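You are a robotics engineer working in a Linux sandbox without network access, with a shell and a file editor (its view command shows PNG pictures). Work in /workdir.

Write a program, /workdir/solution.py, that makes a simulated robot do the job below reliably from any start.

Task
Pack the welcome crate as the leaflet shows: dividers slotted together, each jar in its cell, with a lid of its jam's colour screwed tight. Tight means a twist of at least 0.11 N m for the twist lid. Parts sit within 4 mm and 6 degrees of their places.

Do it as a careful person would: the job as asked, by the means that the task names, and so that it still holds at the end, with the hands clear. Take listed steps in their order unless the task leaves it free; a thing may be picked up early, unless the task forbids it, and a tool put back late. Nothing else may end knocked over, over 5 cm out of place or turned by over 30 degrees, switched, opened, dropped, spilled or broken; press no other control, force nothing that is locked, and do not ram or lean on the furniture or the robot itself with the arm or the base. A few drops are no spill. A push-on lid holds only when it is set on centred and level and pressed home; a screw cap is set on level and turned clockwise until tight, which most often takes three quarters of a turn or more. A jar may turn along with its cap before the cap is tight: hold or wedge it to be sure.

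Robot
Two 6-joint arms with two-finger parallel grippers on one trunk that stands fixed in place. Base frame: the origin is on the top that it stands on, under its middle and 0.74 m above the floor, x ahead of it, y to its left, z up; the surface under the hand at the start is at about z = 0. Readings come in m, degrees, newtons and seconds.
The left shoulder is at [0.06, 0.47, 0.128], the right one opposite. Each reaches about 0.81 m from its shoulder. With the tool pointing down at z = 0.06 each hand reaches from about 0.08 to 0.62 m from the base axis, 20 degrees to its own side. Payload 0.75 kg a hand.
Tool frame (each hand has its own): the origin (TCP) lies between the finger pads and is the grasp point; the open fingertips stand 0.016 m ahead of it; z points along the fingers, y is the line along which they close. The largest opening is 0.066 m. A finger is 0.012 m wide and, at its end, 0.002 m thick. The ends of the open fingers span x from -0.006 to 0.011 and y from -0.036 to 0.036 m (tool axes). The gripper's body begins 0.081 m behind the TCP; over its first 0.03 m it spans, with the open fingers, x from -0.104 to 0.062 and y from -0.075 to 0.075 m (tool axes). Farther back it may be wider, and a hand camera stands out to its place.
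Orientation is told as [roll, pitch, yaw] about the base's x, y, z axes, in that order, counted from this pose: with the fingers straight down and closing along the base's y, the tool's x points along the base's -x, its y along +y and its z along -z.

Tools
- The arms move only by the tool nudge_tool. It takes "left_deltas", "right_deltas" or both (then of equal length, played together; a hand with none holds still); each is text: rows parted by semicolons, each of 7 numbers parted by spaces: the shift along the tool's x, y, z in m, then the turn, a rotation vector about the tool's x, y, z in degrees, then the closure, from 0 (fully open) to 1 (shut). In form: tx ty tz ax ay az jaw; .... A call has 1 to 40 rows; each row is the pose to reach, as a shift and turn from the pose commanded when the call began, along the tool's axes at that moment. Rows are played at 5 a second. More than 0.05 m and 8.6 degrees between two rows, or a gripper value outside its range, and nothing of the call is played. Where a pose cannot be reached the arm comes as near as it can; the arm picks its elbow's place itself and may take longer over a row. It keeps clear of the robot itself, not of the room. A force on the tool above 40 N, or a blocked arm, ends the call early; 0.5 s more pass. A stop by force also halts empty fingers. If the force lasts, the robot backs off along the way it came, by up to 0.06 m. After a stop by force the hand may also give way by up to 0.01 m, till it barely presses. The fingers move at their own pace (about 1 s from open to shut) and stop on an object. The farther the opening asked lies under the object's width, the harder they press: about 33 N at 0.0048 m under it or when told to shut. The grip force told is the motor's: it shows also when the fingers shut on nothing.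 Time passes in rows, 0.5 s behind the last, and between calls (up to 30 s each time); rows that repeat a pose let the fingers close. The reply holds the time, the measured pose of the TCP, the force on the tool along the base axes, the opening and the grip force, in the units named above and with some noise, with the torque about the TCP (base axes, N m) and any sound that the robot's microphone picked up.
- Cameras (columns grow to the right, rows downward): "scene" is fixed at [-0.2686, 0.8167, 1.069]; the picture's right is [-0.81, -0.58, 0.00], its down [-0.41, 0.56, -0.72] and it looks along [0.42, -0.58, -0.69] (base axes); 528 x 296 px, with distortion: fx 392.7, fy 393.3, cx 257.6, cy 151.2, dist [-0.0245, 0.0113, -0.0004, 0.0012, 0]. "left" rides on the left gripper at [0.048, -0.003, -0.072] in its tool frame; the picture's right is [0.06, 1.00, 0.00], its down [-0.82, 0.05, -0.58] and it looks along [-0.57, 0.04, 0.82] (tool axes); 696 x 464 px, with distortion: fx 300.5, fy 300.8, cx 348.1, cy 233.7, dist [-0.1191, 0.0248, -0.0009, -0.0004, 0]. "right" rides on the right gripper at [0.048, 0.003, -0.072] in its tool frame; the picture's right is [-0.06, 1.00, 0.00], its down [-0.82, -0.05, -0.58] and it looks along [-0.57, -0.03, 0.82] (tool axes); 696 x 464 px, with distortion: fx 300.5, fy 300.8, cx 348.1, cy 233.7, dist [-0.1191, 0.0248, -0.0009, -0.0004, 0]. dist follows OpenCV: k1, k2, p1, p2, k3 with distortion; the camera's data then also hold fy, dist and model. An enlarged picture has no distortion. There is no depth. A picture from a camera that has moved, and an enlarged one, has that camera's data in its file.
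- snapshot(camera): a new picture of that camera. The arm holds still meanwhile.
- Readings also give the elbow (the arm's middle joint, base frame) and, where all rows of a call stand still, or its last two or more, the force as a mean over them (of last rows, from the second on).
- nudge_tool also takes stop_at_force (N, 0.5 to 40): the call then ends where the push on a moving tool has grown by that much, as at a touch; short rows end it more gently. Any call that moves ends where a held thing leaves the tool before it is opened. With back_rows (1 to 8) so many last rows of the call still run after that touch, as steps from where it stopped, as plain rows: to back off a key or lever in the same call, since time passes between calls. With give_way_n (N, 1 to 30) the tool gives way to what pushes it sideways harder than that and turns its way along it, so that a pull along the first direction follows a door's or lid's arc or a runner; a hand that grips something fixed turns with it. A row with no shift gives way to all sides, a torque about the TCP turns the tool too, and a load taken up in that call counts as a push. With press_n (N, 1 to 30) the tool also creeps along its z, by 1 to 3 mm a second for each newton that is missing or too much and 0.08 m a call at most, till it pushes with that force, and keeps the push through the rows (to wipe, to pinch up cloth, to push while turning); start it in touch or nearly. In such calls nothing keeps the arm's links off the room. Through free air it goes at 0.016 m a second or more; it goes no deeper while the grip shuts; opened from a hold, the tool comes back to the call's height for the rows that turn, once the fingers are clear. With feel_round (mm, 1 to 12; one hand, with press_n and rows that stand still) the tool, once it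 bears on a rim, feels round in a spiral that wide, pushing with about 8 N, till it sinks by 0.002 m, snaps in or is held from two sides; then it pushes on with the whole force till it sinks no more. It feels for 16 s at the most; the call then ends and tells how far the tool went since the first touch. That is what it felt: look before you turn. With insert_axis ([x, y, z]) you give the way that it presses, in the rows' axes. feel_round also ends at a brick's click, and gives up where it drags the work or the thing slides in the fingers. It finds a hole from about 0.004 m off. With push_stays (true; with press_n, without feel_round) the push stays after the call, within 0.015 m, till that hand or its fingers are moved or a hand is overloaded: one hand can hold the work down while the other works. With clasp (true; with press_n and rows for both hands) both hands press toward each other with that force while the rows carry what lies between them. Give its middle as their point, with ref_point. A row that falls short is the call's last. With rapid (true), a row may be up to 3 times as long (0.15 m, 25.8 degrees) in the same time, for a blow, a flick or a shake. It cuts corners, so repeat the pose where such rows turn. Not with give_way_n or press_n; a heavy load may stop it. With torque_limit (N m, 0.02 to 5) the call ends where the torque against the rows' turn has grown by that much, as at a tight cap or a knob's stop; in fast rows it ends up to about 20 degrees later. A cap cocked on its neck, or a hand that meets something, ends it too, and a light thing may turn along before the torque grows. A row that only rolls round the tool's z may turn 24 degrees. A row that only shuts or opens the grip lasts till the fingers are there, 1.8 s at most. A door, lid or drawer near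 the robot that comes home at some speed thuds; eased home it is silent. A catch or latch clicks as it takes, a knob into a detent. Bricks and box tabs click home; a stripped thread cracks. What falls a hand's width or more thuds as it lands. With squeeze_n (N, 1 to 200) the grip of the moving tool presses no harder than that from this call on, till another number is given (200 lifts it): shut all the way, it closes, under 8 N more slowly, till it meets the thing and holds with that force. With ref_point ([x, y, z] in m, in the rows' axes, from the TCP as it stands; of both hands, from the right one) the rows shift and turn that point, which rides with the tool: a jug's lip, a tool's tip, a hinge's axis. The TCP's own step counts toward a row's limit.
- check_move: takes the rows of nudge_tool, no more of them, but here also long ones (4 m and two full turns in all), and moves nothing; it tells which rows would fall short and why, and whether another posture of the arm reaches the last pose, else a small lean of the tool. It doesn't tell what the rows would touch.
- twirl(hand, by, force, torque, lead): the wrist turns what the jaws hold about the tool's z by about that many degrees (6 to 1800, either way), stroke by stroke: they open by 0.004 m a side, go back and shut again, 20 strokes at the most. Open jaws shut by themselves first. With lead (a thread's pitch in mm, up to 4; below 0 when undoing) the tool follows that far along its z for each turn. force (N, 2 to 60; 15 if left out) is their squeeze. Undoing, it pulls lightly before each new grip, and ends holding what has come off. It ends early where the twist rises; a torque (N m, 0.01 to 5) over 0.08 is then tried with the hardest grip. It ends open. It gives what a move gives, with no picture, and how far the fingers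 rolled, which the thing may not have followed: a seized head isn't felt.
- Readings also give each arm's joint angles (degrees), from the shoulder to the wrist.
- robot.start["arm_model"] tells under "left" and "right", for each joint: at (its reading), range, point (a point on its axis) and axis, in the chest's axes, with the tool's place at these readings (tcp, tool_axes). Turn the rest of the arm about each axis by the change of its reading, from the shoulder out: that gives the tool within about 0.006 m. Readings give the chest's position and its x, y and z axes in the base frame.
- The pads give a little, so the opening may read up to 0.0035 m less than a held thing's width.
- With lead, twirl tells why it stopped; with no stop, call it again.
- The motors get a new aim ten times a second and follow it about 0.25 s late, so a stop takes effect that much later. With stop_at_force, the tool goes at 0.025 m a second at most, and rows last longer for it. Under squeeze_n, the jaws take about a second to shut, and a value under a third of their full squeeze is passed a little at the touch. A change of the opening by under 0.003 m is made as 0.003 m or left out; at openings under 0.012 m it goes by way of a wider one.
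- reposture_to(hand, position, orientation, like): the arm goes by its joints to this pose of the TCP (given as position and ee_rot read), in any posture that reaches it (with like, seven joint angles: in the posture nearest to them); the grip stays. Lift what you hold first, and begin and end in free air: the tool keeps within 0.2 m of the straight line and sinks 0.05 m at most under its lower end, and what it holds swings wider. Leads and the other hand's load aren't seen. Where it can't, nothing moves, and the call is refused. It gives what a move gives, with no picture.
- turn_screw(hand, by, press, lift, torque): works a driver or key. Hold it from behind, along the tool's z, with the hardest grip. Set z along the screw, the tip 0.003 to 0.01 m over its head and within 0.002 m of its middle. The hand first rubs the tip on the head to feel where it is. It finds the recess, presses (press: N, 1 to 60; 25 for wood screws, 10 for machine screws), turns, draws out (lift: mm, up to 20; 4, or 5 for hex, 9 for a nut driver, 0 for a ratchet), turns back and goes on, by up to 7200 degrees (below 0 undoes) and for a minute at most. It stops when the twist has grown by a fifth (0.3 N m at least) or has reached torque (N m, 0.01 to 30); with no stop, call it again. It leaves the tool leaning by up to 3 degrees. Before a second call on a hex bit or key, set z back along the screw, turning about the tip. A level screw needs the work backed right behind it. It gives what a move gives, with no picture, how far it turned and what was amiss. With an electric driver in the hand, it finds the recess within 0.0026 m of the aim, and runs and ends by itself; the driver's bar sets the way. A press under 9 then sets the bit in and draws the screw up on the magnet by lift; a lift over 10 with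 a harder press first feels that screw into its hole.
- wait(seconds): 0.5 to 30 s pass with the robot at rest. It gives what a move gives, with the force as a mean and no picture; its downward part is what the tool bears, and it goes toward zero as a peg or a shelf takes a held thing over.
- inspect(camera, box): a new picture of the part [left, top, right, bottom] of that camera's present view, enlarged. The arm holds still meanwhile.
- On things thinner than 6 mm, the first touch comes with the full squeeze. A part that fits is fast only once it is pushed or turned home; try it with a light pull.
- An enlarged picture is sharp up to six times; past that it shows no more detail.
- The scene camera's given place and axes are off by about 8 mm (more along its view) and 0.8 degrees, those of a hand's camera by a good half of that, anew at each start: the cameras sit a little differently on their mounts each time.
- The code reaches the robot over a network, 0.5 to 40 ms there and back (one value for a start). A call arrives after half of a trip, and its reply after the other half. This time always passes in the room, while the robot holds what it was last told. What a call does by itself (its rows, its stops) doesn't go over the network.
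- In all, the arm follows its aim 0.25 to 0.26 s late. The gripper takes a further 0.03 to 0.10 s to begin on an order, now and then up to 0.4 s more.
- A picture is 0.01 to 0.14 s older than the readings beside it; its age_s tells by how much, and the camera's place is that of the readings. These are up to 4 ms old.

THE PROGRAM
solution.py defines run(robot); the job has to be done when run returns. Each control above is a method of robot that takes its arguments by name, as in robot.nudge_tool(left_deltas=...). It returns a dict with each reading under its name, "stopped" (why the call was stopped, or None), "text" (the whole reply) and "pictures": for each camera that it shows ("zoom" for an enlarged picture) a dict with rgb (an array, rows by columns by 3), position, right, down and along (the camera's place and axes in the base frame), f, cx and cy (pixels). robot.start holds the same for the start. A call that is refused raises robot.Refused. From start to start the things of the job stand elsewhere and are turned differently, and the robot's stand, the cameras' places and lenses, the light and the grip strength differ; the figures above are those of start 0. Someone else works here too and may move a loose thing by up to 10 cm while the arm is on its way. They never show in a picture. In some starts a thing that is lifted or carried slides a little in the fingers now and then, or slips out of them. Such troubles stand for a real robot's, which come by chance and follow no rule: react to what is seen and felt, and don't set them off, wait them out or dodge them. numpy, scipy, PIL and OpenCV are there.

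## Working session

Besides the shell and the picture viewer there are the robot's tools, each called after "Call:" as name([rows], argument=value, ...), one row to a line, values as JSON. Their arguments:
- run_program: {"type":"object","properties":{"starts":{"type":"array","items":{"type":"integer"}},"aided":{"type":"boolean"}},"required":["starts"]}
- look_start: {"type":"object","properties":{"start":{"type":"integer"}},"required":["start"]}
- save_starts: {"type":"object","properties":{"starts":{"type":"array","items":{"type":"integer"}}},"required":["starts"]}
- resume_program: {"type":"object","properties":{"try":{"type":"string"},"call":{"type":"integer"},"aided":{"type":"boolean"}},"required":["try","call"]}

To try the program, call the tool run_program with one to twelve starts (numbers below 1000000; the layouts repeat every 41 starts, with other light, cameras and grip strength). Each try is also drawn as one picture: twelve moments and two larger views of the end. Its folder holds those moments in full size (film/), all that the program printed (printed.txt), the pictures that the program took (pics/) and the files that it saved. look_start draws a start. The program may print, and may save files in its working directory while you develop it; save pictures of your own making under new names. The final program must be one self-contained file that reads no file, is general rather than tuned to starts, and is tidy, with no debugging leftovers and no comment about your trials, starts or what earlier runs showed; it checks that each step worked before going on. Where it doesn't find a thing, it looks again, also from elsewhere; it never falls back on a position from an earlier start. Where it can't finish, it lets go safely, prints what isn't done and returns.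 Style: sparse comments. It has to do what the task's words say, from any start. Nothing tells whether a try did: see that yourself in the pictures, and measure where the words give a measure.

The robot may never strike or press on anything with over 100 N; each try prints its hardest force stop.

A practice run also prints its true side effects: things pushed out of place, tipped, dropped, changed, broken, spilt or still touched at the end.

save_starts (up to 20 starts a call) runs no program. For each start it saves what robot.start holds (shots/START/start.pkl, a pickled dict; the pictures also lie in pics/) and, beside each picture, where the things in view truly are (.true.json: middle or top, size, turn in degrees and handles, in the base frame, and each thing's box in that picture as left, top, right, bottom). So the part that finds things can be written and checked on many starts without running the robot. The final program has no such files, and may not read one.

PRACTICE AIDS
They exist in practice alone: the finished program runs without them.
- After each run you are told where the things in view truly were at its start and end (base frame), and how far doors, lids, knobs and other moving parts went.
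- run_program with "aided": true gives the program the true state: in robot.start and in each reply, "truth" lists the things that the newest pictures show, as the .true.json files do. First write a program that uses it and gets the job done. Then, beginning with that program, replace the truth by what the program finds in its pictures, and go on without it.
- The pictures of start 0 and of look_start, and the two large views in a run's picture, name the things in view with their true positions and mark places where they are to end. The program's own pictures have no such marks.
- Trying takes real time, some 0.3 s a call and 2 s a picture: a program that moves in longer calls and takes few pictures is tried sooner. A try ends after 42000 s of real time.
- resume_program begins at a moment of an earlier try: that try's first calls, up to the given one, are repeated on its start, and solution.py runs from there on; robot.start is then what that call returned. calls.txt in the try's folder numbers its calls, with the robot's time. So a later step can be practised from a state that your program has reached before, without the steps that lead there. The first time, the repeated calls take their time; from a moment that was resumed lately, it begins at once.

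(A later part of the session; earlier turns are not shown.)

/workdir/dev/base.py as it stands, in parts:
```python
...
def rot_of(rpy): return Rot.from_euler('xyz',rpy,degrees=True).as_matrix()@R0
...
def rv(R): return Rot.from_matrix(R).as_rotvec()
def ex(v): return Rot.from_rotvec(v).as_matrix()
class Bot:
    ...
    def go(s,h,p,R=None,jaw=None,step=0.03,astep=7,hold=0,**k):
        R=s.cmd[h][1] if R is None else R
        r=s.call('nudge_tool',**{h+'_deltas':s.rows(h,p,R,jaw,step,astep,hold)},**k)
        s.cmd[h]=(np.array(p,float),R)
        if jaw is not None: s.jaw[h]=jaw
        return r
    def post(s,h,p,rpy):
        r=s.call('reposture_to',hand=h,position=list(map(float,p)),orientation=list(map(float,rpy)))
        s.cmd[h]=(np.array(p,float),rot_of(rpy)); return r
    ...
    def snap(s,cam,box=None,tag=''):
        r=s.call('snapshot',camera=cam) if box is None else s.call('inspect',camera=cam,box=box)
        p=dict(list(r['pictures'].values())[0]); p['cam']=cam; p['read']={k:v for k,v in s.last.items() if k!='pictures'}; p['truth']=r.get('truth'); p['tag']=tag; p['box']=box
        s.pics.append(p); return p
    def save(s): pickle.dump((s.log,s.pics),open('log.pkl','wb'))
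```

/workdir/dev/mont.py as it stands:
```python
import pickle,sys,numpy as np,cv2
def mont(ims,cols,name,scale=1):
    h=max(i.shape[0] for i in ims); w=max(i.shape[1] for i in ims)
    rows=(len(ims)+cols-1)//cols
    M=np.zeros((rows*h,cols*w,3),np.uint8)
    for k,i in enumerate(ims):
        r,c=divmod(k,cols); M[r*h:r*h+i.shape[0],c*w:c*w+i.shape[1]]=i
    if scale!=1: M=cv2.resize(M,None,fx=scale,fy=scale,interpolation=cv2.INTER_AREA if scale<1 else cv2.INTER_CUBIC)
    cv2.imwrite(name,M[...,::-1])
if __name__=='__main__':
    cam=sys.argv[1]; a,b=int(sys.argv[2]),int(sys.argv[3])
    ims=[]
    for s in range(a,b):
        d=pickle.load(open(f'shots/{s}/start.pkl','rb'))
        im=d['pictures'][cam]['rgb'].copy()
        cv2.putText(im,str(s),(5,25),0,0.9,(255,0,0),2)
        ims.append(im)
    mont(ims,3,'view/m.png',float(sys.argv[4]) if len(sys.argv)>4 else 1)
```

View /workdir/view/m.png

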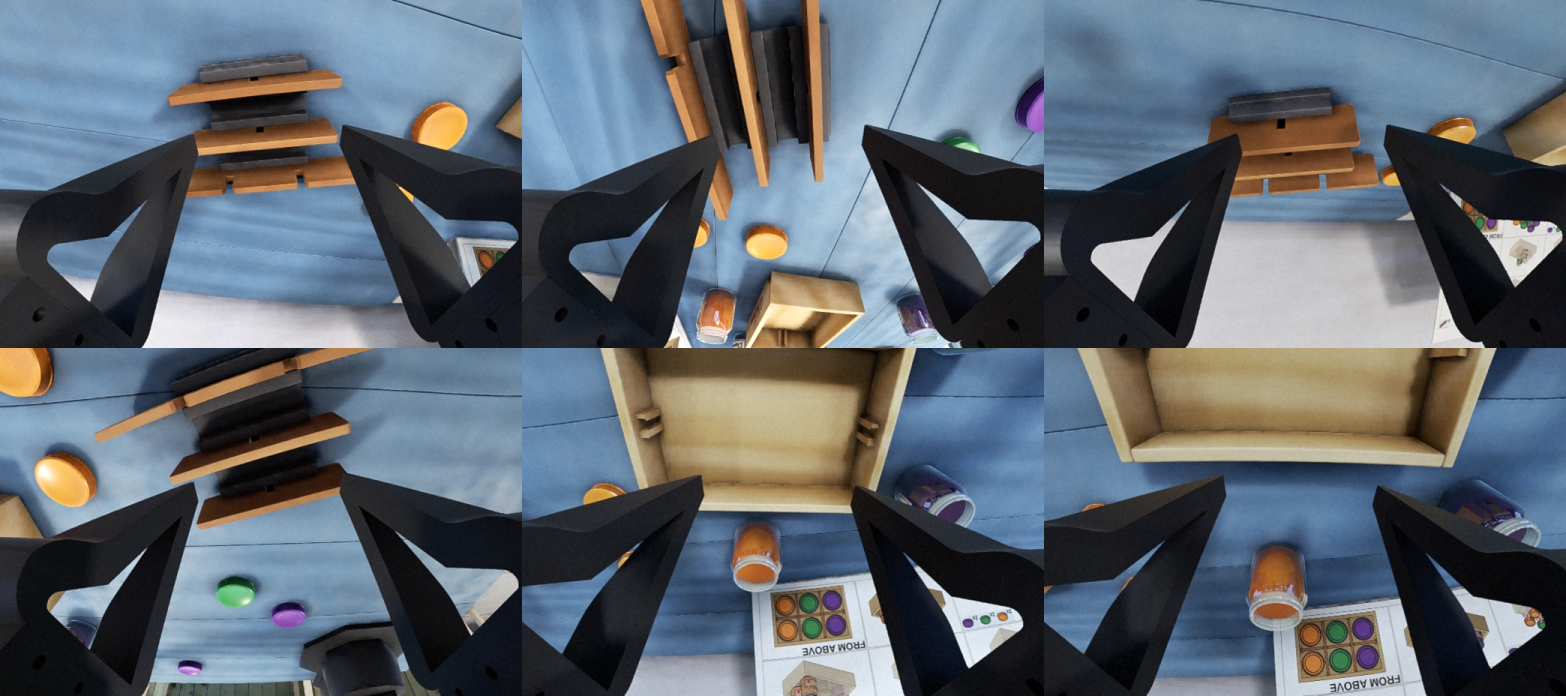

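View /workdir/view/m1.png

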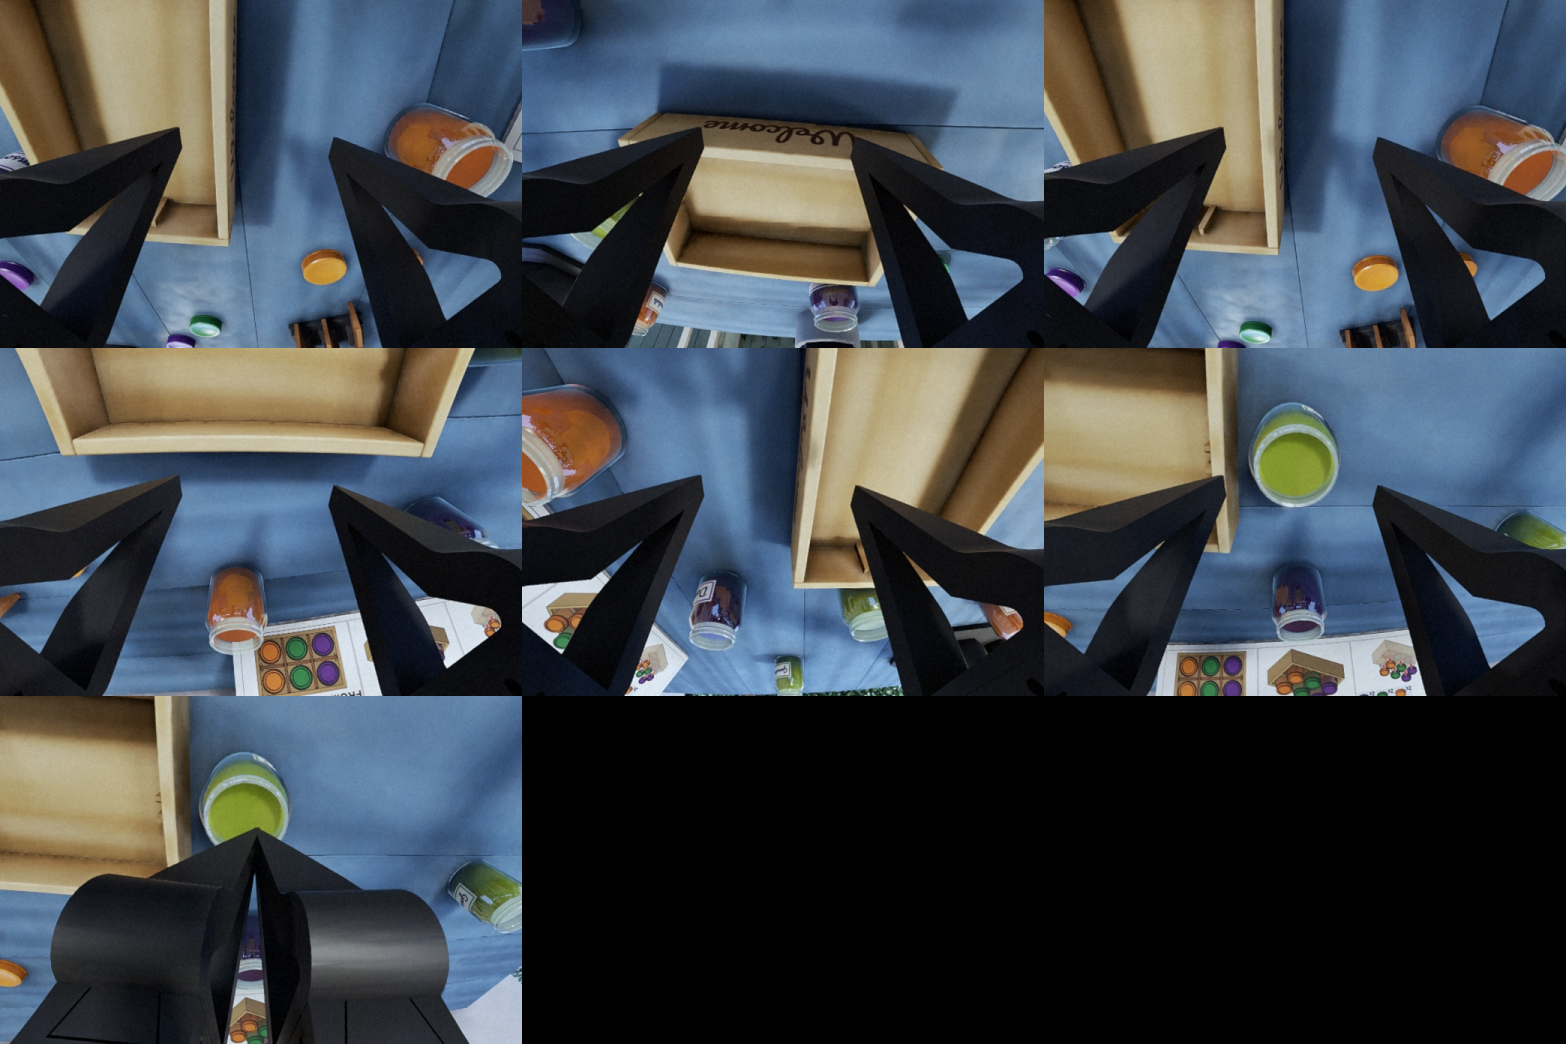

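```bash
cd /workdir; cat > dev/e2.py <<'E'
def proj(p,X):
    d=np.array(X)-p['position']; z=d@p['along']; x=d@p['right']/z; y=d@p['down']/z; r2=x*x+y*y; k=1+p['dist'][0]*r2+p['dist'][1]*r2*r2
    return np.array([p['cx']+p['f']*x*k,p['cy']+p['f']*y*k])
def zoom(b,h,X,w,tag):
    p=b.snap(h,tag=tag+'_full'); u=proj(p,X)
    u=np.clip(u,[w,w*2/3],[696-w,464-w*2/3])
    b.snap(h,[int(u[0]-w),int(u[1]-w*2/3),int(u[0]+w),int(u[1]+w*2/3)],tag=tag)
def run(robot):
    b=Bot(robot)
    try:
        b.post('right',[0.40,-0.25,0.2],[0,0,-2])
        b.go('right',[0.40,-0.257,0.09],rot_of([0,-35,-2]),hold=3); zoom(b,'right',[0.44,-0.259,0.03],130,'rack1')
        b.go('right',[0.44,-0.257,0.16],rot_of([0,0,88]));
        b.go('right',[0.44,-0.28,0.09],rot_of([0,0,88]),hold=3); zoom(b,'right',[0.44,-0.28,0.03],150,'rack2')
        b.go('right',[0.44,-0.257,0.16],rot_of([0,0,178]));
        b.go('right',[0.47,-0.26,0.10],rot_of([0,0,178]),hold=3); zoom(b,'right',[0.478,-0.23,0.04],70,'rack3')
        b.go('right',[0.3,-0.25,0.2],rot_of([0,0,90]))
        b.go('right',[0.248,-0.227,0.06],rot_of([0,0,45]),hold=3); zoom(b,'right',[0.248,-0.227,0.006],90,'lid1')
        b.go('right',[0.228,-0.247,0.06],rot_of([-25,-25,45]),hold=3); zoom(b,'right',[0.248,-0.227,0.006],90,'lid2')
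        b.go('right',[0.3,-0.3,0.2],rot_of([0,0,45]))
        b.post('left',[0.34,0.05,0.2],[0,0,-76])
        b.go('left',[0.35,-0.03,0.13],rot_of([0,0,-76]),hold=3); zoom(b,'left',[0.36,-0.095,0.03],58,'guide1')
        b.go('left',[0.35,-0.01,0.12],rot_of([0,0,14]),hold=3); zoom(b,'left',[0.32,0.075,0.03],58,'guide2')
        b.go('left',[0.35,-0.01,0.2],rot_of([0,0,14]),hold=3); b.snap('left',tag='c')
        b.go('left',[0.322,0.244,0.2],rot_of([0,0,-40]))
        b.go('left',[0.322,0.244,0.11],rot_of([0,0,-40]),hold=3);zoom(b,'left',[0.322,0.244,0.05],110,'jar1')
        b.go('left',[0.27,0.30,0.12],rot_of([0,0,-45]))
        b.go('left',[0.27,0.30,0.10],Rot.from_euler('z',-45,degrees=True).as_matrix()@rot_of([0,-45,0]),hold=3);zoom(b,'left',[0.322,0.244,0.04],110,'jar2')
        b.go('left',[0.33,0.1,0.2],rot_of([0,0,-40]))
        b.go('right',[0.36,-0.1,0.22],Rot.from_euler('z',60,degrees=True).as_matrix()@rot_of([0,-60,0]),hold=3); b.snap('right',tag='grip1')
        b.go('left',[0.35,0.05,0.2],rot_of([0,0,-100]),hold=3);b.snap('right',tag='grip2')
        b.go('left',[0.35,0.05,0.2],rot_of([0,0,-10]),hold=3);b.snap('right',tag='grip3')
    finally: b.save()
E
cat dev/base.py dev/e2.py > solution.py
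```

```text
(no output)
```

Call:
run_program(starts=[1], aided=true)

```text
start 1: the program ran to its end; ended at 52 s after 44 calls; force stops 0; side effects: none; picture: runs/006_start1/film.png
truly, at the start (base frame, m): welcome crate middle [0.34, -0.01, 0.023], turned 104.0 degrees; long divider middle [0.478, -0.26, 0.027], turned -92.0 degrees; short divider middle [0.438, -0.259, 0.027], turned -92.0 degrees; short divider middle [0.398, -0.257, 0.027], turned -92.0 degrees; small damson jam jar middle [0.322, 0.244, 0.033], turned 90.0 degrees; small damson jam jar middle [0.175, 0.215, 0.033], turned 68.0 degrees; small gooseberry jam jar middle [0.345, 0.367, 0.033], turned -126.0 degrees; small gooseberry jam jar middle [0.196, 0.376, 0.033], turned 137.0 degrees; small marmalade jar middle [0.461, 0.263, 0.033], turned -121.0 degrees; small marmalade jar middle [0.529, 0.378, 0.033], turned 107.0 degrees; twist lid middle [0.198, -0.062, 0.006], turned 134.0 degrees; twist lid middle [0.045, -0.339, 0.006], turned -80.0 degrees; twist lid middle [0.351, -0.381, 0.006], turned -103.0 degrees; twist lid middle [0.129, 0.027, 0.006], turned -65.0 degrees; twist lid middle [0.248, -0.227, 0.006], turned -108.0 degrees; twist lid middle [0.044, -0.222, 0.006], turned -80.0 degrees
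truly, at the end (base frame, m): welcome crate middle [0.34, -0.01, 0.023], turned 104.0 degrees; long divider middle [0.478, -0.26, 0.027], turned -92.0 degrees; short divider middle [0.438, -0.259, 0.027], turned -92.0 degrees; short divider middle [0.398, -0.257, 0.027], turned -92.0 degrees; small damson jam jar middle [0.322, 0.244, 0.033], turned 90.0 degrees; small damson jam jar middle [0.175, 0.215, 0.033], turned 68.0 degrees; small gooseberry jam jar middle [0.345, 0.367, 0.033], turned -126.0 degrees; small gooseberry jam jar middle [0.196, 0.376, 0.033], turned 137.0 degrees; small marmalade jar middle [0.461, 0.263, 0.033], turned -121.0 degrees; small marmalade jar middle [0.529, 0.378, 0.033], turned 107.0 degrees; twist lid middle [0.198, -0.062, 0.006], turned 134.0 degrees; twist lid middle [0.045, -0.339, 0.006], turned -80.0 degrees; twist lid middle [0.351, -0.381, 0.006], turned -103.0 degrees; twist lid middle [0.129, 0.027, 0.006], turned -65.0 degrees; twist lid middle [0.248, -0.227, 0.006], turned -108.0 degrees; twist lid middle [0.044, -0.222, 0.006], turned -80.0 degrees
```

```bash
cd /workdir; python3 -c "
import pickle,sys
sys.path.insert(0,'dev')
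from mont import mont
log,pics=pickle.load(open('runs/006_start1/log.pkl','rb'))
P=[p for p in pics if 'full' not in p['tag']]
print([p['tag'] for p in P])
mont([p['rgb'] for p in P[:7]]+[p['rgb'] for p in P[8:10]],3,'view/m.png',0.8);mont([p['rgb'] for p in P[10:]]+[P[7]['rgb']],2,'view/m1.png',1)"
```

```text
['rack1', 'rack2', 'rack3', 'lid1', 'lid2', 'guide1', 'guide2', 'c', 'jar1', 'jar2', 'grip1', 'grip2', 'grip3']
```

View /workdir/view/m.png

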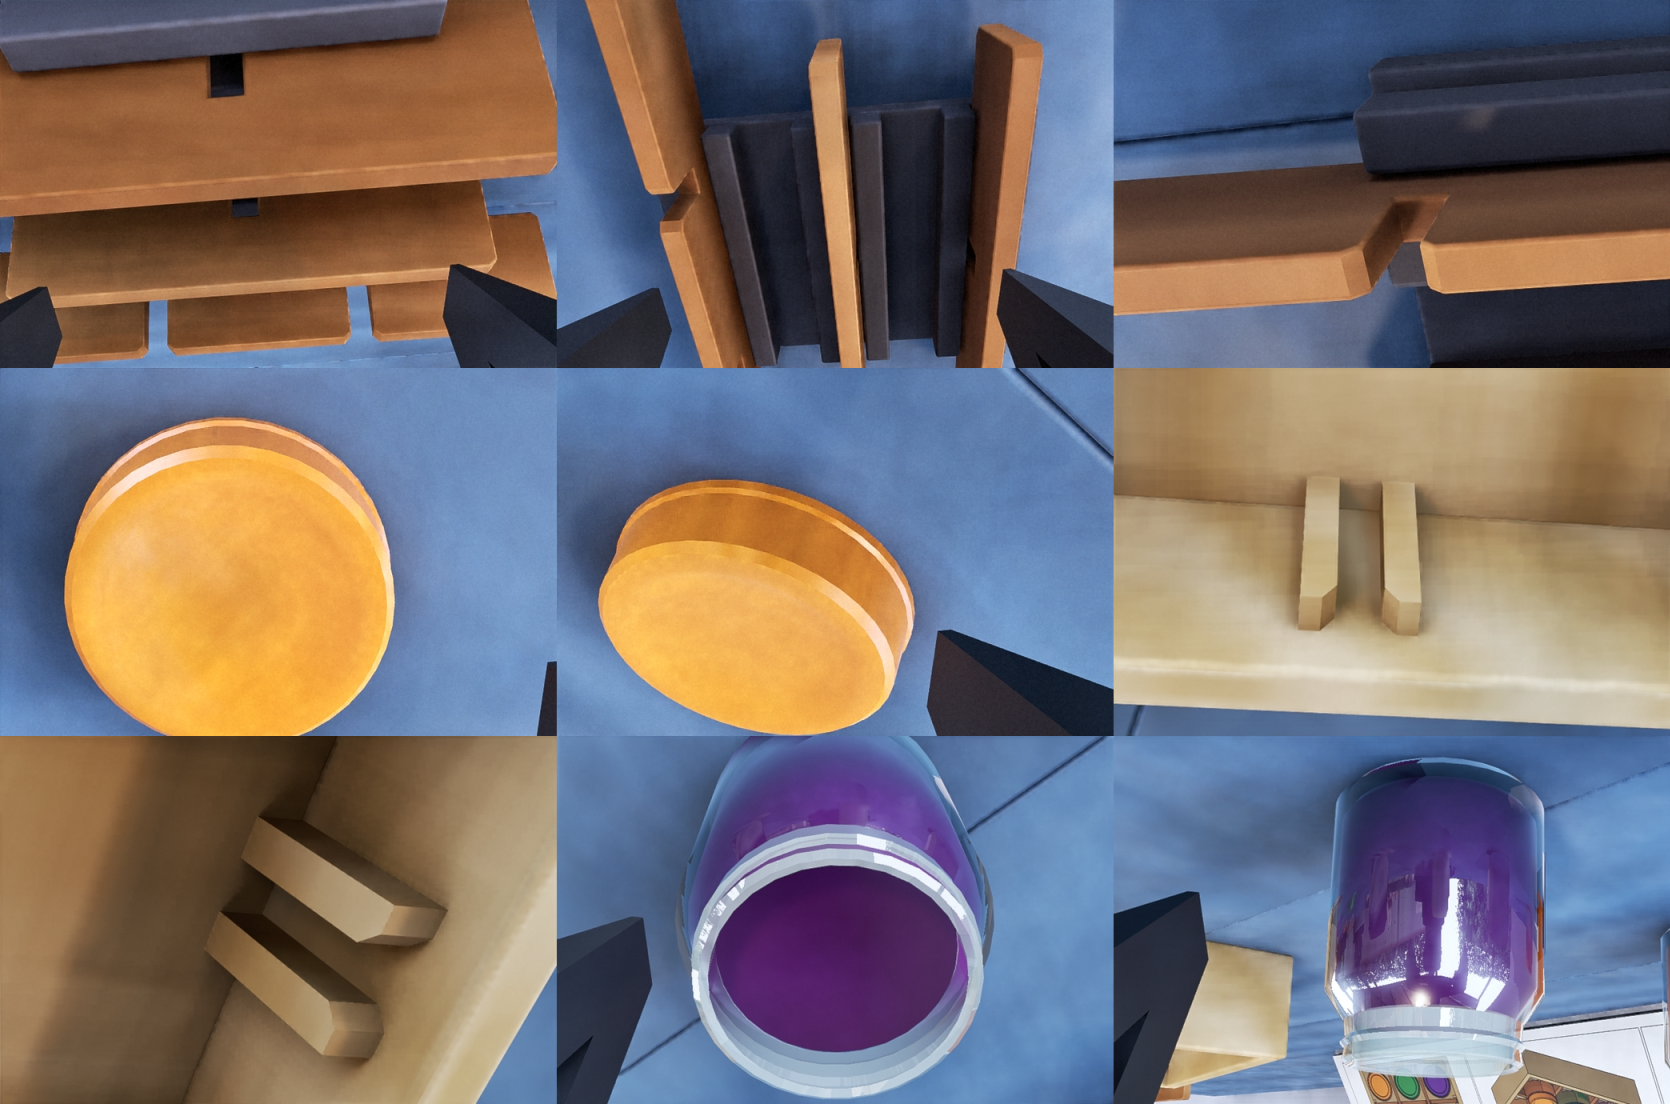

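View /workdir/view/m1.png

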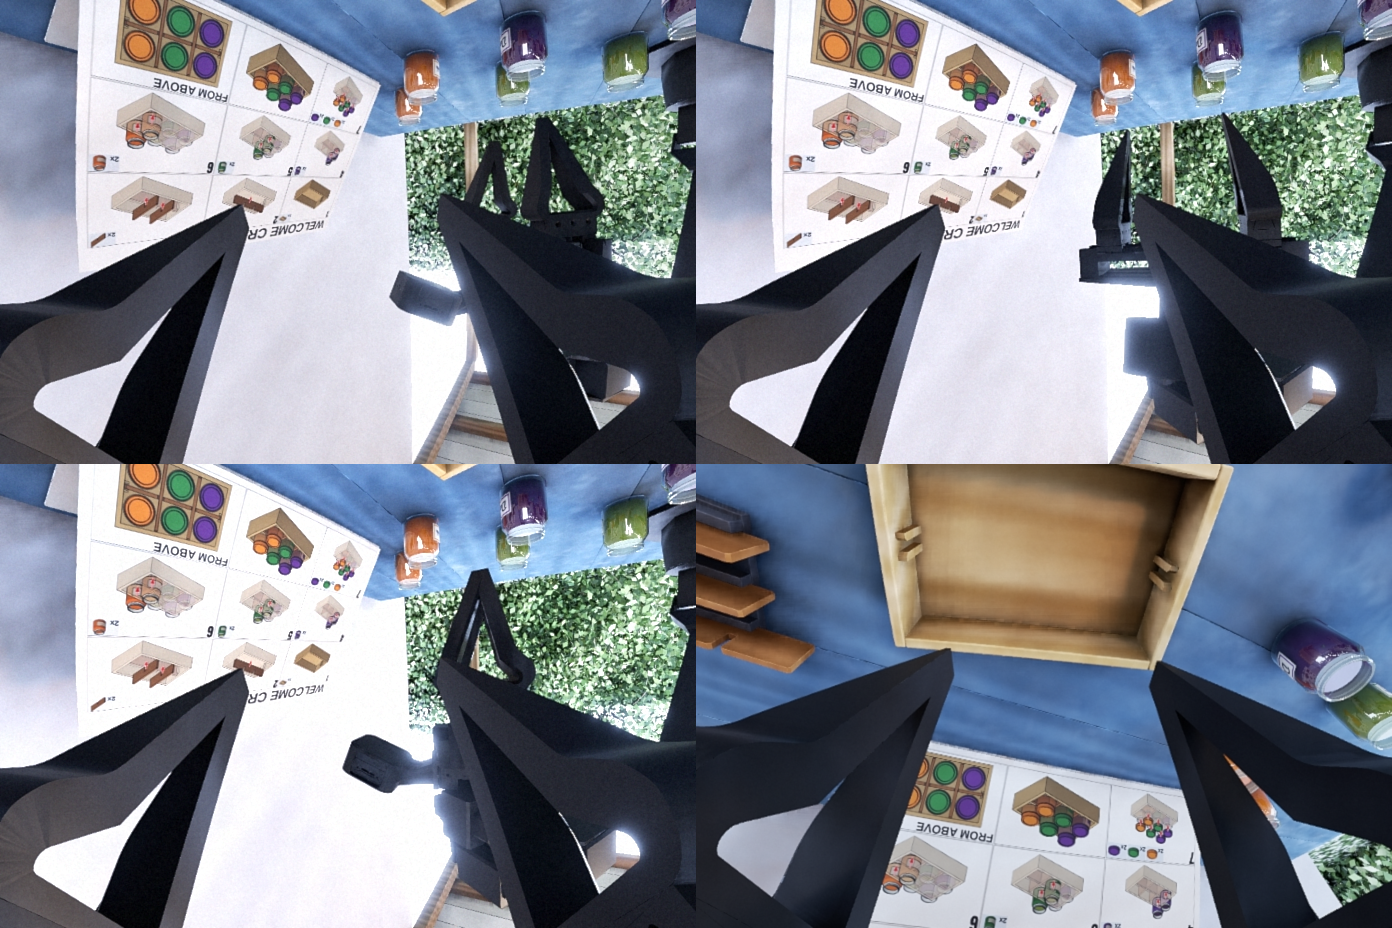

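```bash
cd /workdir; cat > dev/kin.py <<'E'
import numpy as np
from scipy.spatial.transform import Rotation as Rot
SIDE={'left':-1,'right':1}
UP=np.hypot(0.05955,0.3); OFF=np.arctan2(0.05955,0.3); FORE=0.3; HAND=0.1998
TOOL=np.array([[0,0,1.],[0,1,0],[-1,0,0]])
def rx(a): c,s=np.cos(a),np.sin(a); return np.array([[1,0,0],[0,c,-s],[0,s,c]])
def ry(a): c,s=np.cos(a),np.sin(a); return np.array([[c,0,s],[0,1,0],[-s,0,c]])
def rz(a): c,s=np.cos(a),np.sin(a); return np.array([[c,-s,0],[s,c,0],[0,0,1]])
def sh(h): return np.array([0.06,-0.47*SIDE[h],0.128])
def fk(h,q):
    A=rz(q[0]); e=sh(h)+A@ry(q[1]+OFF)@[0,0,UP]; F=A@ry(q[1]+q[2]-np.pi/2); w=e+F[:,0]*FORE
    R=F@rx(q[3])@ry(q[4])@rx(q[5])@TOOL
    return w+R[:,2]*HAND,R
def ik(h,p,R):
    w=p-R[:,2]*HAND-sh(h); a=np.arctan2(w[1],w[0]); r=np.hypot(w[0],w[1]); d=np.hypot(r,w[2])
    c=(UP**2+d*d-FORE**2)/(2*UP*d)
    if abs(c)>1: return None
    q2=np.pi/2-np.arctan2(w[2],r)-np.arccos(c)-OFF
    pitch=np.arctan2(UP*np.cos(q2+OFF)-w[2],r-UP*np.sin(q2+OFF))
    M=(rz(a)@ry(pitch)).T@R@TOOL.T
    q5=np.arccos(np.clip(M[0,0],-1,1)); q4=np.arctan2(M[1,0],-M[2,0]); q6=np.arctan2(M[0,1],M[0,2])
    return np.array([a,q2,pitch+np.pi/2-q2,q4,q5,q6])
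def qread(h,L):
    q=np.radians(L[h+'_joint angles']); s=SIDE[h]
    return np.array([s*q[0],q[1],q[3],s*q[4],q[5],s*q[6]])
E
cat > dev/a1.py <<'E'
import sys;sys.path.insert(0,'dev')
from kin import *; from base import *
log,pics=pickle.load(open('runs/005_start15/log.pkl','rb'))
np.set_printoptions(precision=2,suppress=True,linewidth=150)
cmd={}
prev=None
for name,k,r in log:
    if name=='reposture_to': h=k['hand']; cmd[h]=(np.array(k['position']),rot_of(k['orientation']))
    elif name=='nudge_tool':
        h='left' if 'left_deltas' in k else 'right'; d=np.array(k[h+'_deltas'].split(';')[-1].split(),float)
        p,R=cmd[h]; cmd[h]=(p+R@d[:3],R@ex(np.radians(d[3:6])))
    else: continue
    qc=ik(h,*cmd[h]); qr=qread(h,r); qi=ik(h,np.array(r[h+'_position']),rot_of(r[h+'_ee_rot']))
    if r['clock']<70: print(h[0],np.degrees(qc),'err',np.degrees(qr-qc)[:],np.abs(np.degrees(qi-qr)).max().round(2))
E
python3 dev/a1.py | awk 'NR<16 || NR%2==0'
```

```text
r [ 30.38  -4.12 100.19   0.    83.93  20.38] err [ 0.32  2.02 -0.39  0.    0.47  0.32] 0.05
r [25.31 12.41 94.73  0.   72.86  9.31] err [0.19 0.29 0.27 0.1  0.74 0.39] 0.08
r [ 25.31  13.62  97.01   0.    69.36 -80.69] err [ 0.09  0.28 -0.21  0.    0.44  0.29] 0.1
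r [ 36.29 -13.62 135.97 -19.84  30.72  34.99] err [-0.29  1.42 -0.37  0.84  0.78 -1.09] 0.05
r [ 21.8   40.02  49.92  -0.    90.06 -84.2 ] err [-0.    0.28  1.38  0.2  -0.66  0.5 ] 0.11
r [  23.55   15.34   90.48   -0.     74.18 -162.45] err [-0.05  2.16 -0.08  0.    0.32  0.25] 0.08
l [-56.31  31.79  48.96   0.    99.24 -50.31] err [ 0.11  0.21  1.14 -0.   -0.14 -0.09] 0.04
l [-53.57  35.32  54.41   0.    90.27 -47.57] err [-0.43 -0.02  0.49 -0.    0.13 -0.33] 0.13
l [-53.57  35.92  61.02   0.    83.06 -47.57] err [-0.33  0.28  0.48 -0.   -0.06 -0.13] 0.07
l [-55.17  34.6   63.31   0.    82.09  40.83] err [ 0.07  1.6  -0.31  0.1   0.21 -0.43] 0.1
l [-55.17  34.6   63.31   0.    82.09 130.83] err [ 0.07  1.6   0.29 -0.1   0.01 -0.33] 0.05
l [-55.17  34.6   63.31   0.    82.09  40.83] err [ 0.07  1.6   0.49 -0.   -0.09  0.47] 0.15
l [-55.17  34.6   63.31   0.    82.09 -49.17] err [ 0.07  1.6   0.49 -0.   -0.09  0.57] 0.1
l [ -55.17   34.6    63.31    0.     82.09 -139.17] err [ 0.07  1.6   0.49 -0.   -0.09  0.47] 0.14
l [-55.17  34.6   63.31   0.    82.09 -49.17] err [ 0.07  1.6   0.49 -0.   -0.09 -0.53] 0.04
l [-55.08  34.74  63.08   0.    82.19 -49.08] err [-0.02  1.46  0.72 -0.   -0.19 -0.22] 0.1
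l [-54.9   35.01  62.6    0.    82.39 -48.9 ] err [-0.2   1.19  0.6  -0.    0.01 -0.3 ] 0.15
l [-54.72  35.29  62.12   0.    82.59 -48.72] err [-0.18  0.91  0.98 -0.   -0.19 -0.18] 0.16
l [-54.54  35.56  61.64   0.    82.8  -48.54] err [-0.16  0.64  1.16 -0.   -0.3  -0.16] 0.09
l [-54.54  35.56  61.64   0.    82.8  -48.54] err [-0.06  0.64  0.86 -0.   -0.2  -0.06] 0.08
l [-54.72  35.29  62.12   0.    82.59 -48.72] err [ 0.12  0.91  0.38 -0.    0.01  0.12] 0.06
l [-54.9   35.01  62.6    0.    82.39 -48.9 ] err [ 0.2   1.19  0.4  -0.   -0.09  0.2 ] 0.12
l [-55.08  34.74  63.08   0.    82.19 -49.08] err [ 0.18  1.46  0.42 -0.    0.01  0.08] 0.07
l [-55.26  34.47  63.54   0.    81.99 -49.26] err [ 0.26  1.73  0.26 -0.   -0.09  0.16] 0.07
l [-55.44  34.2   64.     0.    81.79 -49.44] err [ 0.14  2.    0.1  -0.    0.01  0.14] 0.07
l [-55.44  34.2   64.     0.    81.79 -49.44] err [ 0.04  2.    0.4  -0.   -0.09 -0.06] 0.08
l [-55.26  34.47  63.54   0.    81.99 -49.26] err [-0.14  1.73  0.86 -0.   -0.39 -0.24] 0.06
l [-55.11  34.41  63.64   0.    81.94 -49.11] err [-0.29  1.79  0.76 -0.   -0.34 -0.39] 0.06
l [-54.98  34.03  64.3    0.    81.67 -48.98] err [-0.12  2.17  0.1  -0.    0.03 -0.22] 0.07
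l [-54.85  33.66  64.95   0.    81.39 -48.85] err [-0.25  2.54 -0.05 -0.    0.21 -0.25] 0.09
l [-54.72  33.29  65.59   0.    81.12 -48.72] err [-0.18  2.61 -0.09 -0.    0.28 -0.18] 0.11
l [-54.72  33.29  65.59   0.    81.12 -48.72] err [-0.18  2.41  0.21 -0.    0.08 -0.18] 0.12
l [-54.85  33.66  64.95   0.    81.39 -48.85] err [-0.05  2.04  0.85 -0.   -0.19 -0.05] 0.14
l [-54.98  34.03  64.3    0.    81.67 -48.98] err [ 0.08  1.67  0.8  -0.   -0.17  0.08] 0.12
l [-55.11  34.41  63.64   0.    81.94 -49.11] err [ 0.01  1.29  1.06 -0.   -0.34  0.01] 0.04
l [-55.23  34.8   62.98   0.    82.23 -49.23] err [ 0.13  0.9   0.82 -0.   -0.23  0.03] 0.1
l [-55.36  35.18  62.3    0.    82.52 -49.36] err [ 0.06  0.52  1.1  -0.   -0.32  0.06] 0.09
```

```bash
cd /workdir; cat > dev/vis0.py <<'E'
import numpy as np, cv2
from kin import *
from base import ex,rv,rot_of
class View:
    def __init__(s,pic):
        s.rgb=pic['rgb']; s.p=np.array(pic['position'],float)
        R=np.array([pic['right'],pic['down'],pic['along']],float).T; u,_,v=np.linalg.svd(R); s.R=u@v
        s.K=np.array([[pic['f'],0,pic['cx']],[0,pic.get('fy',pic['f']),pic['cy']],[0,0,1.]]); s.dist=np.array(pic.get('dist',[0]*5),float)
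        s.img=cv2.GaussianBlur(s.rgb.astype(np.float32),(0,0),0.7)
    def pix(s,X,p=None,R=None):
        C=(np.asarray(X)-(s.p if p is None else p))@(s.R if R is None else R)
        z=np.maximum(C[...,2],1e-3); x=C[...,0]/z; y=C[...,1]/z; r2=np.minimum(x*x+y*y,4); k1,k2,p1,p2,k3=s.dist
        k=1+r2*(k1+r2*(k2+r2*k3)); xd=x*k+2*p1*x*y+p2*(r2+2*x*x); yd=y*k+p1*(r2+2*y*y)+2*p2*x*y
        return np.stack([s.K[0,0]*xd+s.K[0,2],s.K[1,1]*yd+s.K[1,2]],-1)
    def ray(s,uv):
        n=cv2.undistortPointsIter(np.asarray(uv,float).reshape(-1,1,2),s.K,s.dist,None,None,(3,30,1e-9)).reshape(-1,2)
        d=np.c_[n,np.ones(len(n))]@s.R.T; return d/np.linalg.norm(d,axis=1)[:,None]
    def plane(s,uv,z):
        d=s.ray(uv); return s.p+d*((z-s.p[2])/d[:,2])[:,None]
def seg(a,b,step=0.003,m=0.003):
    a,b=np.array(a,float),np.array(b,float); L=np.linalg.norm(b-a); n=max(2,int(L/step)); t=np.linspace(m/L,1-m/L,n)[:,None]
    return a+(b-a)*t,np.tile((b-a)/L,(n,1))
def hidden(X,eye,boxes,eps=4e-4):
    d=eye-X; out=np.zeros(len(X),bool); d=np.where(np.abs(d)<1e-9,1e-9,d)
    for lo,hi in boxes:
        a=(np.array(lo)+eps-X)/d; b=(np.array(hi)-eps-X)/d
        t0=np.minimum(a,b).max(1); t1=np.maximum(a,b).min(1); out|=(t1>np.maximum(t0,0))&(t0<1)
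    return out
def crate(L=.098,W=.067,H=.046,t=.008,f=.008):
    E=[]
    for k,(l,w,z) in enumerate([(L,W,H),(L,W,0),(L-t,W-t,H),(L-t,W-t,f)]):
        c=[(l,w,z),(-l,w,z),(-l,-w,z),(l,-w,z)]
        for i in range(4): E.append((*seg(c[i],c[(i+1)%4]),k))
    for sx in(1,-1):
        for sy in(1,-1): E.append((*seg((sx*L,sy*W,0),(sx*L,sy*W,H)),4))
    X=np.vstack([e[0] for e in E]);T=np.vstack([e[1] for e in E]);K=np.concatenate([[e[2]]*len(e[0]) for e in E])
    B=[((-L,-W,0),(L,W,f)),((-L,-W,0),(L,-W+t,H)),((-L,W-t,0),(L,W,H)),((-L,-W,0),(-L+t,W,H)),((L-t,-W,0),(L,W,H))]
    return X,T,K,B
def prof(img,uv,n,L,step=0.5):
    k=np.arange(-L,L+1e-6,step); t=np.c_[-n[:,1],n[:,0]]; P=0
    for o in(-1.2,0,1.2):
        q=(uv[:,None]+n[:,None]*k[None,:,None]+o*t[:,None]).astype(np.float32)
        P=P+cv2.remap(img,q[...,0],q[...,1],cv2.INTER_LINEAR,borderMode=cv2.BORDER_REPLICATE)/3
    return k,P
def fitcrate(v,c,yaw,draw=None):
    X,T,K,B=crate(); Ro=rz(yaw); p=Ro.T@(v.p-c); R=Ro.T@v.R
    warm=(v.img[...,0]-v.img[...,2])/(v.img[...,0]+v.img[...,2]+30); dark=cv2.dilate((v.img.max(2)<55).astype(np.uint8),np.ones((7,7)))
    for L in(40,30,20,12,6,4,3,3):
        uv=v.pix(X,p,R); t=v.pix(X+T*1e-4,p,R)-uv; t/=np.linalg.norm(t,axis=1)[:,None]; n=np.c_[-t[:,1],t[:,0]]
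        ok=~hidden(X,p,B)&(uv[:,0]>3)&(uv[:,0]<692)&(uv[:,1]>3)&(uv[:,1]<460)&((X-p)@R[:,2]>0.02)
        N=np.cross(T,X-p); N/=np.linalg.norm(N,axis=1)[:,None]
        hit=lambda Y: hidden(p+(Y-p)*3,p,[((-.098,-.067,0),(.098,.067,.046))],0)
        a,b=hit(X+N*0.0005),hit(X-N*0.0005); ok&=(a!=b)
        sg=np.sign(((v.pix(X+N*1e-4,p,R)-uv)*n).sum(1))*np.where(a,1,-1); n=n*sg[:,None]
        i=np.flatnonzero(ok); k,P=prof(warm,uv[i],n[i],L); G=np.gradient(P,axis=1); j=np.clip(G.argmax(1),1,len(k)-2); r=np.arange(len(i))
        g0,g1,g2=G[r,j-1],G[r,j],G[r,j+1]; off=k[j]+0.5*np.clip((g0-g2)/(2*(g0-2*g1+g2)-1e-9),-1,1)
        m=uv[i]+n[i]*off[:,None]; mi=np.clip(m.round().astype(int),0,[695,463]); good=(g1>0.03)&(dark[mi[:,1],mi[:,0]]==0); i=i[good]; m=m[good]
        for it in range(6):
            f=lambda d:((v.pix(X[i],p+d[:3],ex(d[3:])@R)-m)*n[i]).sum(1)
            r0=f(np.zeros(6)); J=np.array([(f(np.eye(6)[a]*1e-6)-r0)/1e-6 for a in range(6)]).T
            w=1/(1+(r0/max(0.5,L/5))**2); H=J.T@(J*w[:,None]); d=-np.linalg.solve(H+np.diag([1e4]*3+[1e3]*3)*(L>5),J.T@(w*r0)); p=p+d[:3]; R=ex(d[3:])@R
    sd=np.sqrt(np.diag(np.linalg.inv(H)))*0.3
    if draw is not None:
        im=v.rgb.copy()
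        for q in v.pix(X[~hidden(X,p,B)],p,R): cv2.circle(im,tuple(np.round(q).astype(int)),1,(255,0,0),-1)
        for q in m: cv2.circle(im,tuple(np.round(q).astype(int)),0,(0,255,0),-1)
        draw.append(im)
    return Ro@p+c,Ro@R,np.median(np.abs(r0)),len(i),sd
E
cat > dev/e3.py <<'E'
def run(robot):
    b=Bot(robot)
    c=[t for t in robot.start['truth'] if 'crate' in t['name']][0]['centre']
    rng=np.random.default_rng(0)
    try:
        for h,s in(('left',-1),('right',1)):
            o='right' if h=='left' else 'left'
            b.post(o,[0.3,s*0.4,0.25],[0,0,0]); b.post(h,[0.3,-s*0.1,0.22],[0,0,s*50])
            for yaw in [50,0,-50,-100,-50,0,50,100,150,200,150,100,50]:
                for k in range(2):
                    c=[t for t in b.last['truth'] if 'crate' in t['name']][0]['centre']
                    R=rot_of([0,0,s*yaw])@ex(np.radians([rng.uniform(-8,8)*k,rng.uniform(-10,20)*k,0]))
                    z=rng.uniform(0.13,0.2)
                    p=np.array([c[0],c[1],0.03])-R[:,2]*(z-0.03)-R[:,0]*0.02
                    sh=np.array([0.06,-s*0.47]); w=(p-R[:,2]*0.2)[:2]-sh; d=np.linalg.norm(w)
                    if d>0.52: p[:2]-=w/d*(d-0.52)
                    b.go(h,p,R,hold=2); b.snap(h)
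    finally: b.save()
E
cat dev/base.py dev/e3.py > solution.py
```

```text
(no output)
```

Call:
run_program(starts=[1,26], aided=true)

```text
start 1: the program ran to its end; ended at 108 s after 108 calls; force stops 0; side effects: none; picture: runs/007_start1/film.png
truly, at the start (base frame, m): welcome crate middle [0.34, -0.01, 0.023], turned 104.0 degrees; long divider middle [0.478, -0.26, 0.027], turned -92.0 degrees; short divider middle [0.438, -0.259, 0.027], turned -92.0 degrees; short divider middle [0.398, -0.257, 0.027], turned -92.0 degrees; small damson jam jar middle [0.322, 0.244, 0.033], turned 90.0 degrees; small damson jam jar middle [0.175, 0.215, 0.033], turned 68.0 degrees; small gooseberry jam jar middle [0.345, 0.367, 0.033], turned -126.0 degrees; small gooseberry jam jar middle [0.196, 0.376, 0.033], turned 137.0 degrees; small marmalade jar middle [0.461, 0.263, 0.033], turned -121.0 degrees; small marmalade jar middle [0.529, 0.378, 0.033], turned 107.0 degrees; twist lid middle [0.198, -0.062, 0.006], turned 134.0 degrees; twist lid middle [0.045, -0.339, 0.006], turned -80.0 degrees; twist lid middle [0.351, -0.381, 0.006], turned -103.0 degrees; twist lid middle [0.129, 0.027, 0.006], turned -65.0 degrees; twist lid middle [0.248, -0.227, 0.006], turned -108.0 degrees; twist lid middle [0.044, -0.222, 0.006], turned -80.0 degrees
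truly, at the end (base frame, m): welcome crate middle [0.34, -0.01, 0.023], turned 104.0 degrees; long divider middle [0.478, -0.26, 0.027], turned -92.0 degrees; short divider middle [0.438, -0.259, 0.027], turned -92.0 degrees; short divider middle [0.398, -0.257, 0.027], turned -92.0 degrees; small damson jam jar middle [0.322, 0.244, 0.033], turned 90.0 degrees; small damson jam jar middle [0.175, 0.215, 0.033], turned 68.0 degrees; small gooseberry jam jar middle [0.345, 0.367, 0.033], turned -126.0 degrees; small gooseberry jam jar middle [0.196, 0.376, 0.033], turned 137.0 degrees; small marmalade jar middle [0.461, 0.263, 0.033], turned -121.0 degrees; small marmalade jar middle [0.529, 0.378, 0.033], turned 107.0 degrees; twist lid middle [0.198, -0.062, 0.006], turned 134.0 degrees; twist lid middle [0.045, -0.339, 0.006], turned -80.0 degrees; twist lid middle [0.351, -0.381, 0.006], turned -103.0 degrees; twist lid middle [0.129, 0.027, 0.006], turned -65.0 degrees; twist lid middle [0.248, -0.227, 0.006], turned -108.0 degrees; twist lid middle [0.044, -0.222, 0.006], turned -80.0 degrees

start 26: the program ran to its end; ended at 106 s after 108 calls; force stops 0; side effects: none; picture: runs/007_start26/film.png
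truly, at the start (base frame, m): welcome crate middle [0.311, 0.048, 0.023], turned -88.0 degrees; long divider middle [0.501, -0.257, 0.027], turned -84.0 degrees; short divider middle [0.461, -0.261, 0.027], turned -84.0 degrees; short divider middle [0.422, -0.266, 0.027], turned -84.0 degrees; small damson jam jar middle [0.176, 0.044, 0.033], turned -151.0 degrees; small damson jam jar middle [0.378, 0.255, 0.033], turned -43.0 degrees; small gooseberry jam jar middle [0.473, 0.267, 0.033], turned -111.0 degrees; small gooseberry jam jar middle [0.494, 0.161, 0.033], turned 127.0 degrees; small marmalade jar middle [0.303, 0.44, 0.033], turned 50.0 degrees; small marmalade jar middle [0.09, 0.34, 0.033], turned -91.0 degrees; twist lid middle [0.333, -0.348, 0.006], turned -89.0 degrees; twist lid middle [0.301, -0.13, 0.006], turned 74.0 degrees; twist lid middle [0.579, -0.222, 0.006], turned 32.0 degrees; twist lid middle [0.18, -0.359, 0.006], turned 165.0 degrees; twist lid middle [0.444, -0.026, 0.006], turned 114.0 degrees; twist lid middle [0.425, -0.128, 0.006], turned 162.0 degrees
truly, at the end (base frame, m): welcome crate middle [0.311, 0.048, 0.023], turned -88.0 degrees; long divider middle [0.501, -0.257, 0.027], turned -84.0 degrees; short divider middle [0.461, -0.261, 0.027], turned -84.0 degrees; short divider middle [0.422, -0.266, 0.027], turned -84.0 degrees; small damson jam jar middle [0.176, 0.044, 0.033], turned -151.0 degrees; small damson jam jar middle [0.378, 0.255, 0.033], turned -43.0 degrees; small gooseberry jam jar middle [0.473, 0.267, 0.033], turned -111.0 degrees; small gooseberry jam jar middle [0.494, 0.161, 0.033], turned 127.0 degrees; small marmalade jar middle [0.303, 0.44, 0.033], turned 50.0 degrees; small marmalade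 jar middle [0.09, 0.34, 0.033], turned -91.0 degrees; twist lid middle [0.333, -0.348, 0.006], turned -89.0 degrees; twist lid middle [0.301, -0.13, 0.006], turned 74.0 degrees; twist lid middle [0.579, -0.222, 0.006], turned 32.0 degrees; twist lid middle [0.18, -0.359, 0.006], turned 165.0 degrees; twist lid middle [0.444, -0.026, 0.006], turned 114.0 degrees; twist lid middle [0.425, -0.128, 0.006], turned 162.0 degrees
```

```bash
cd /workdir; ls -la --time-style=full-iso runs/007_start*/log.pkl; cat > dev/a2.py <<'E'
import sys;sys.path.insert(0,'dev')
from vis0 import *; from mont import mont; import pickle
np.set_printoptions(precision=1,suppress=True,linewidth=170)
log,pics=pickle.load(open(sys.argv[1]+'/log.pkl','rb'))
D=[];out=[]
for p in pics:
    t=[t for t in p['truth'] if 'crate' in t['name']][0]; v=View(p); h=p['cam']
    pp,R,res,n,sd=fitcrate(v,np.array([*t['centre'][:2],0]),np.radians(t['yaw']),D)
    q=qread(h,p['read']); out.append((h,q,v.p,v.R,pp,R,res,n,sd,p['read']))
    if len(out)%2: print(h[0],np.degrees(q),'dp',(pp-v.p)*1000,'dr',np.degrees(rv(R@v.R.T)),'%.2f'%res,n,(sd[:3]*1000).max().round(1))
pickle.dump(out,open(sys.argv[1]+'/fit.pkl','wb'))
mont(D[::6],3,'view/m.png',0.7)
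E
python3 dev/a2.py runs/007_start1
```

```text
-rw-r--r-- 1 agent agent 50820010 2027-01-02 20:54:19.903976409 +0000 runs/007_start1/log.pkl
-rw-r--r-- 1 agent agent 50819882 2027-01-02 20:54:17.915976325 +0000 runs/007_start26/log.pkl
l [-59.4  35.5  57.1  -0.   89.1  -9.5] dp [-9.  -7.2 -5.5] dr [ 1.8 -3.8  2.2] 0.09 155 0.3
l [-58.1  36.5  49.6  -0.   95.4 -57.7] dp [ -6.4 -12.2  -7.9] dr [ 1.6 -3.8  2.6] 0.07 141 0.4
l [ -57.7   36.3   46.2   -0.1   98.6 -107.5] dp [ -0.9 -12.9  -7.6] dr [ 1.5 -4.   2.7] 0.09 138 0.5
l [ -58.8   35.1   57.9   -0.1   87.9 -158.5] dp [ 3.7 -9.9 -4.9] dr [ 1.6 -3.9  2.1] 0.06 103 0.4
l [ -57.6   37.4   40.7   -0.2  103.1 -108.1] dp [ -1.3 -12.9  -7.8] dr [ 1.4 -4.   3. ] 0.10 137 0.6
l [-57.9  35.2  56.2  -0.2  89.7 -58.2] dp [ -6.2 -12.1  -7.6] dr [ 1.7 -3.8  2.2] 0.06 129 0.3
l [-59.3  37.2  42.   -0.1 102.   -9.7] dp [-9.1 -8.3 -6.4] dr [ 1.6 -3.6  3.1] 0.09 173 0.7
l [-60.9  37.4  52.4   0.1  93.6  38.8] dp [-7.1 -1.9 -2.6] dr [ 1.7 -3.8  2.4] 0.10 158 0.3
l [-61.8  37.2  45.8   0.1  99.2  88.1] dp [-3.4 -0.5 -0.9] dr [ 1.7 -4.3  2.8] 0.08 152 0.4
l [-61.2  35.4  51.6   0.1  94.  138.9] dp [ 3.6 -3.1 -1.2] dr [ 1.7 -3.9  2.5] 0.09 147 0.3
l [-61.8  35.5  56.6   0.1  89.5  88.6] dp [-2.3 -0.4 -0.5] dr [ 1.7 -4.1  2.2] 0.06 136 0.3
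l [-61.1  36.1  52.3  -0.2  93.   39.3] dp [-6.5 -1.7 -2.8] dr [ 1.6 -3.6  2.5] 0.10 157 0.4
l [-59.6  36.7  50.    0.1  95.2  -9. ] dp [-9.  -7.5 -5.8] dr [ 1.7 -3.8  2.6] 0.07 164 0.4
r [58.1 36.1 46.3  0.1 98.5  8.1] dp [-9.6 -2.1 -1.9] dr [ 2.2 -0.7 -0.7] 0.10 185 0.3
r [57.  36.1 46.8  0.  98.2 56.6] dp [-9.4  5.4 -0.5] dr [ 1.7 -0.9 -0.7] 0.09 179 0.3
r [ 56.7  36.3  57.    0.1  88.5 106.3] dp [-4.8  9.8  1.1] dr [ 1.4 -0.8 -0.8] 0.07 125 0.3
r [ 57.7  36.5  43.6   0.1 100.7 157.5] dp [3.  7.4 0.8] dr [ 1.5 -0.3 -0.6] 0.07 149 0.5
r [ 56.4  35.2  54.4   0.1  91.2 106.8] dp [-4.6  9.6  1. ] dr [ 1.5 -0.8 -0.7] 0.06 135 0.4
r [56.6 37.  47.8  0.3 97.  57. ] dp [-9.8  5.5 -0.5] dr [ 1.7 -0.9 -0.8] 0.09 172 0.3
r [ 58.2  37.1  43.    0.2 101.2   8.5] dp [-9.1 -2.4 -1.8] dr [ 2.3 -0.6 -0.6] 0.10 190 0.3
r [ 59.9  37.1  41.6   0.1 102.5 -39.7] dp [-3.9 -7.4 -2.4] dr [ 2.5 -0.2 -0.6] 0.10 160 0.5
r [ 60.7  36.9  55.6   0.   89.8 -88.9] dp [ 2.4 -6.8 -0.7] dr [ 2.4  0.  -0.9] 0.08 137 0.2
r [  60.2   36.7   53.7   -0.2   92.  -140. ] dp [ 6.8 -0.2  0.6] dr [ 2.   0.2 -0.8] 0.09 121 0.4
r [ 60.9  35.7  49.7  -0.1  95.6 -89.7] dp [ 2.7 -8.  -1.4] dr [ 2.6  0.1 -0.8] 0.09 149 0.4
r [ 60.1  36.6  56.8  -0.1  88.6 -40.3] dp [-4.5 -7.8 -1.2] dr [ 2.4 -0.2 -0.8] 0.07 138 0.3
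r [58.4 36.6 56.   0.1 89.5  8. ] dp [-10.5  -1.8  -0.9] dr [ 2.1 -0.8 -0.8] 0.09 166 0.2
```

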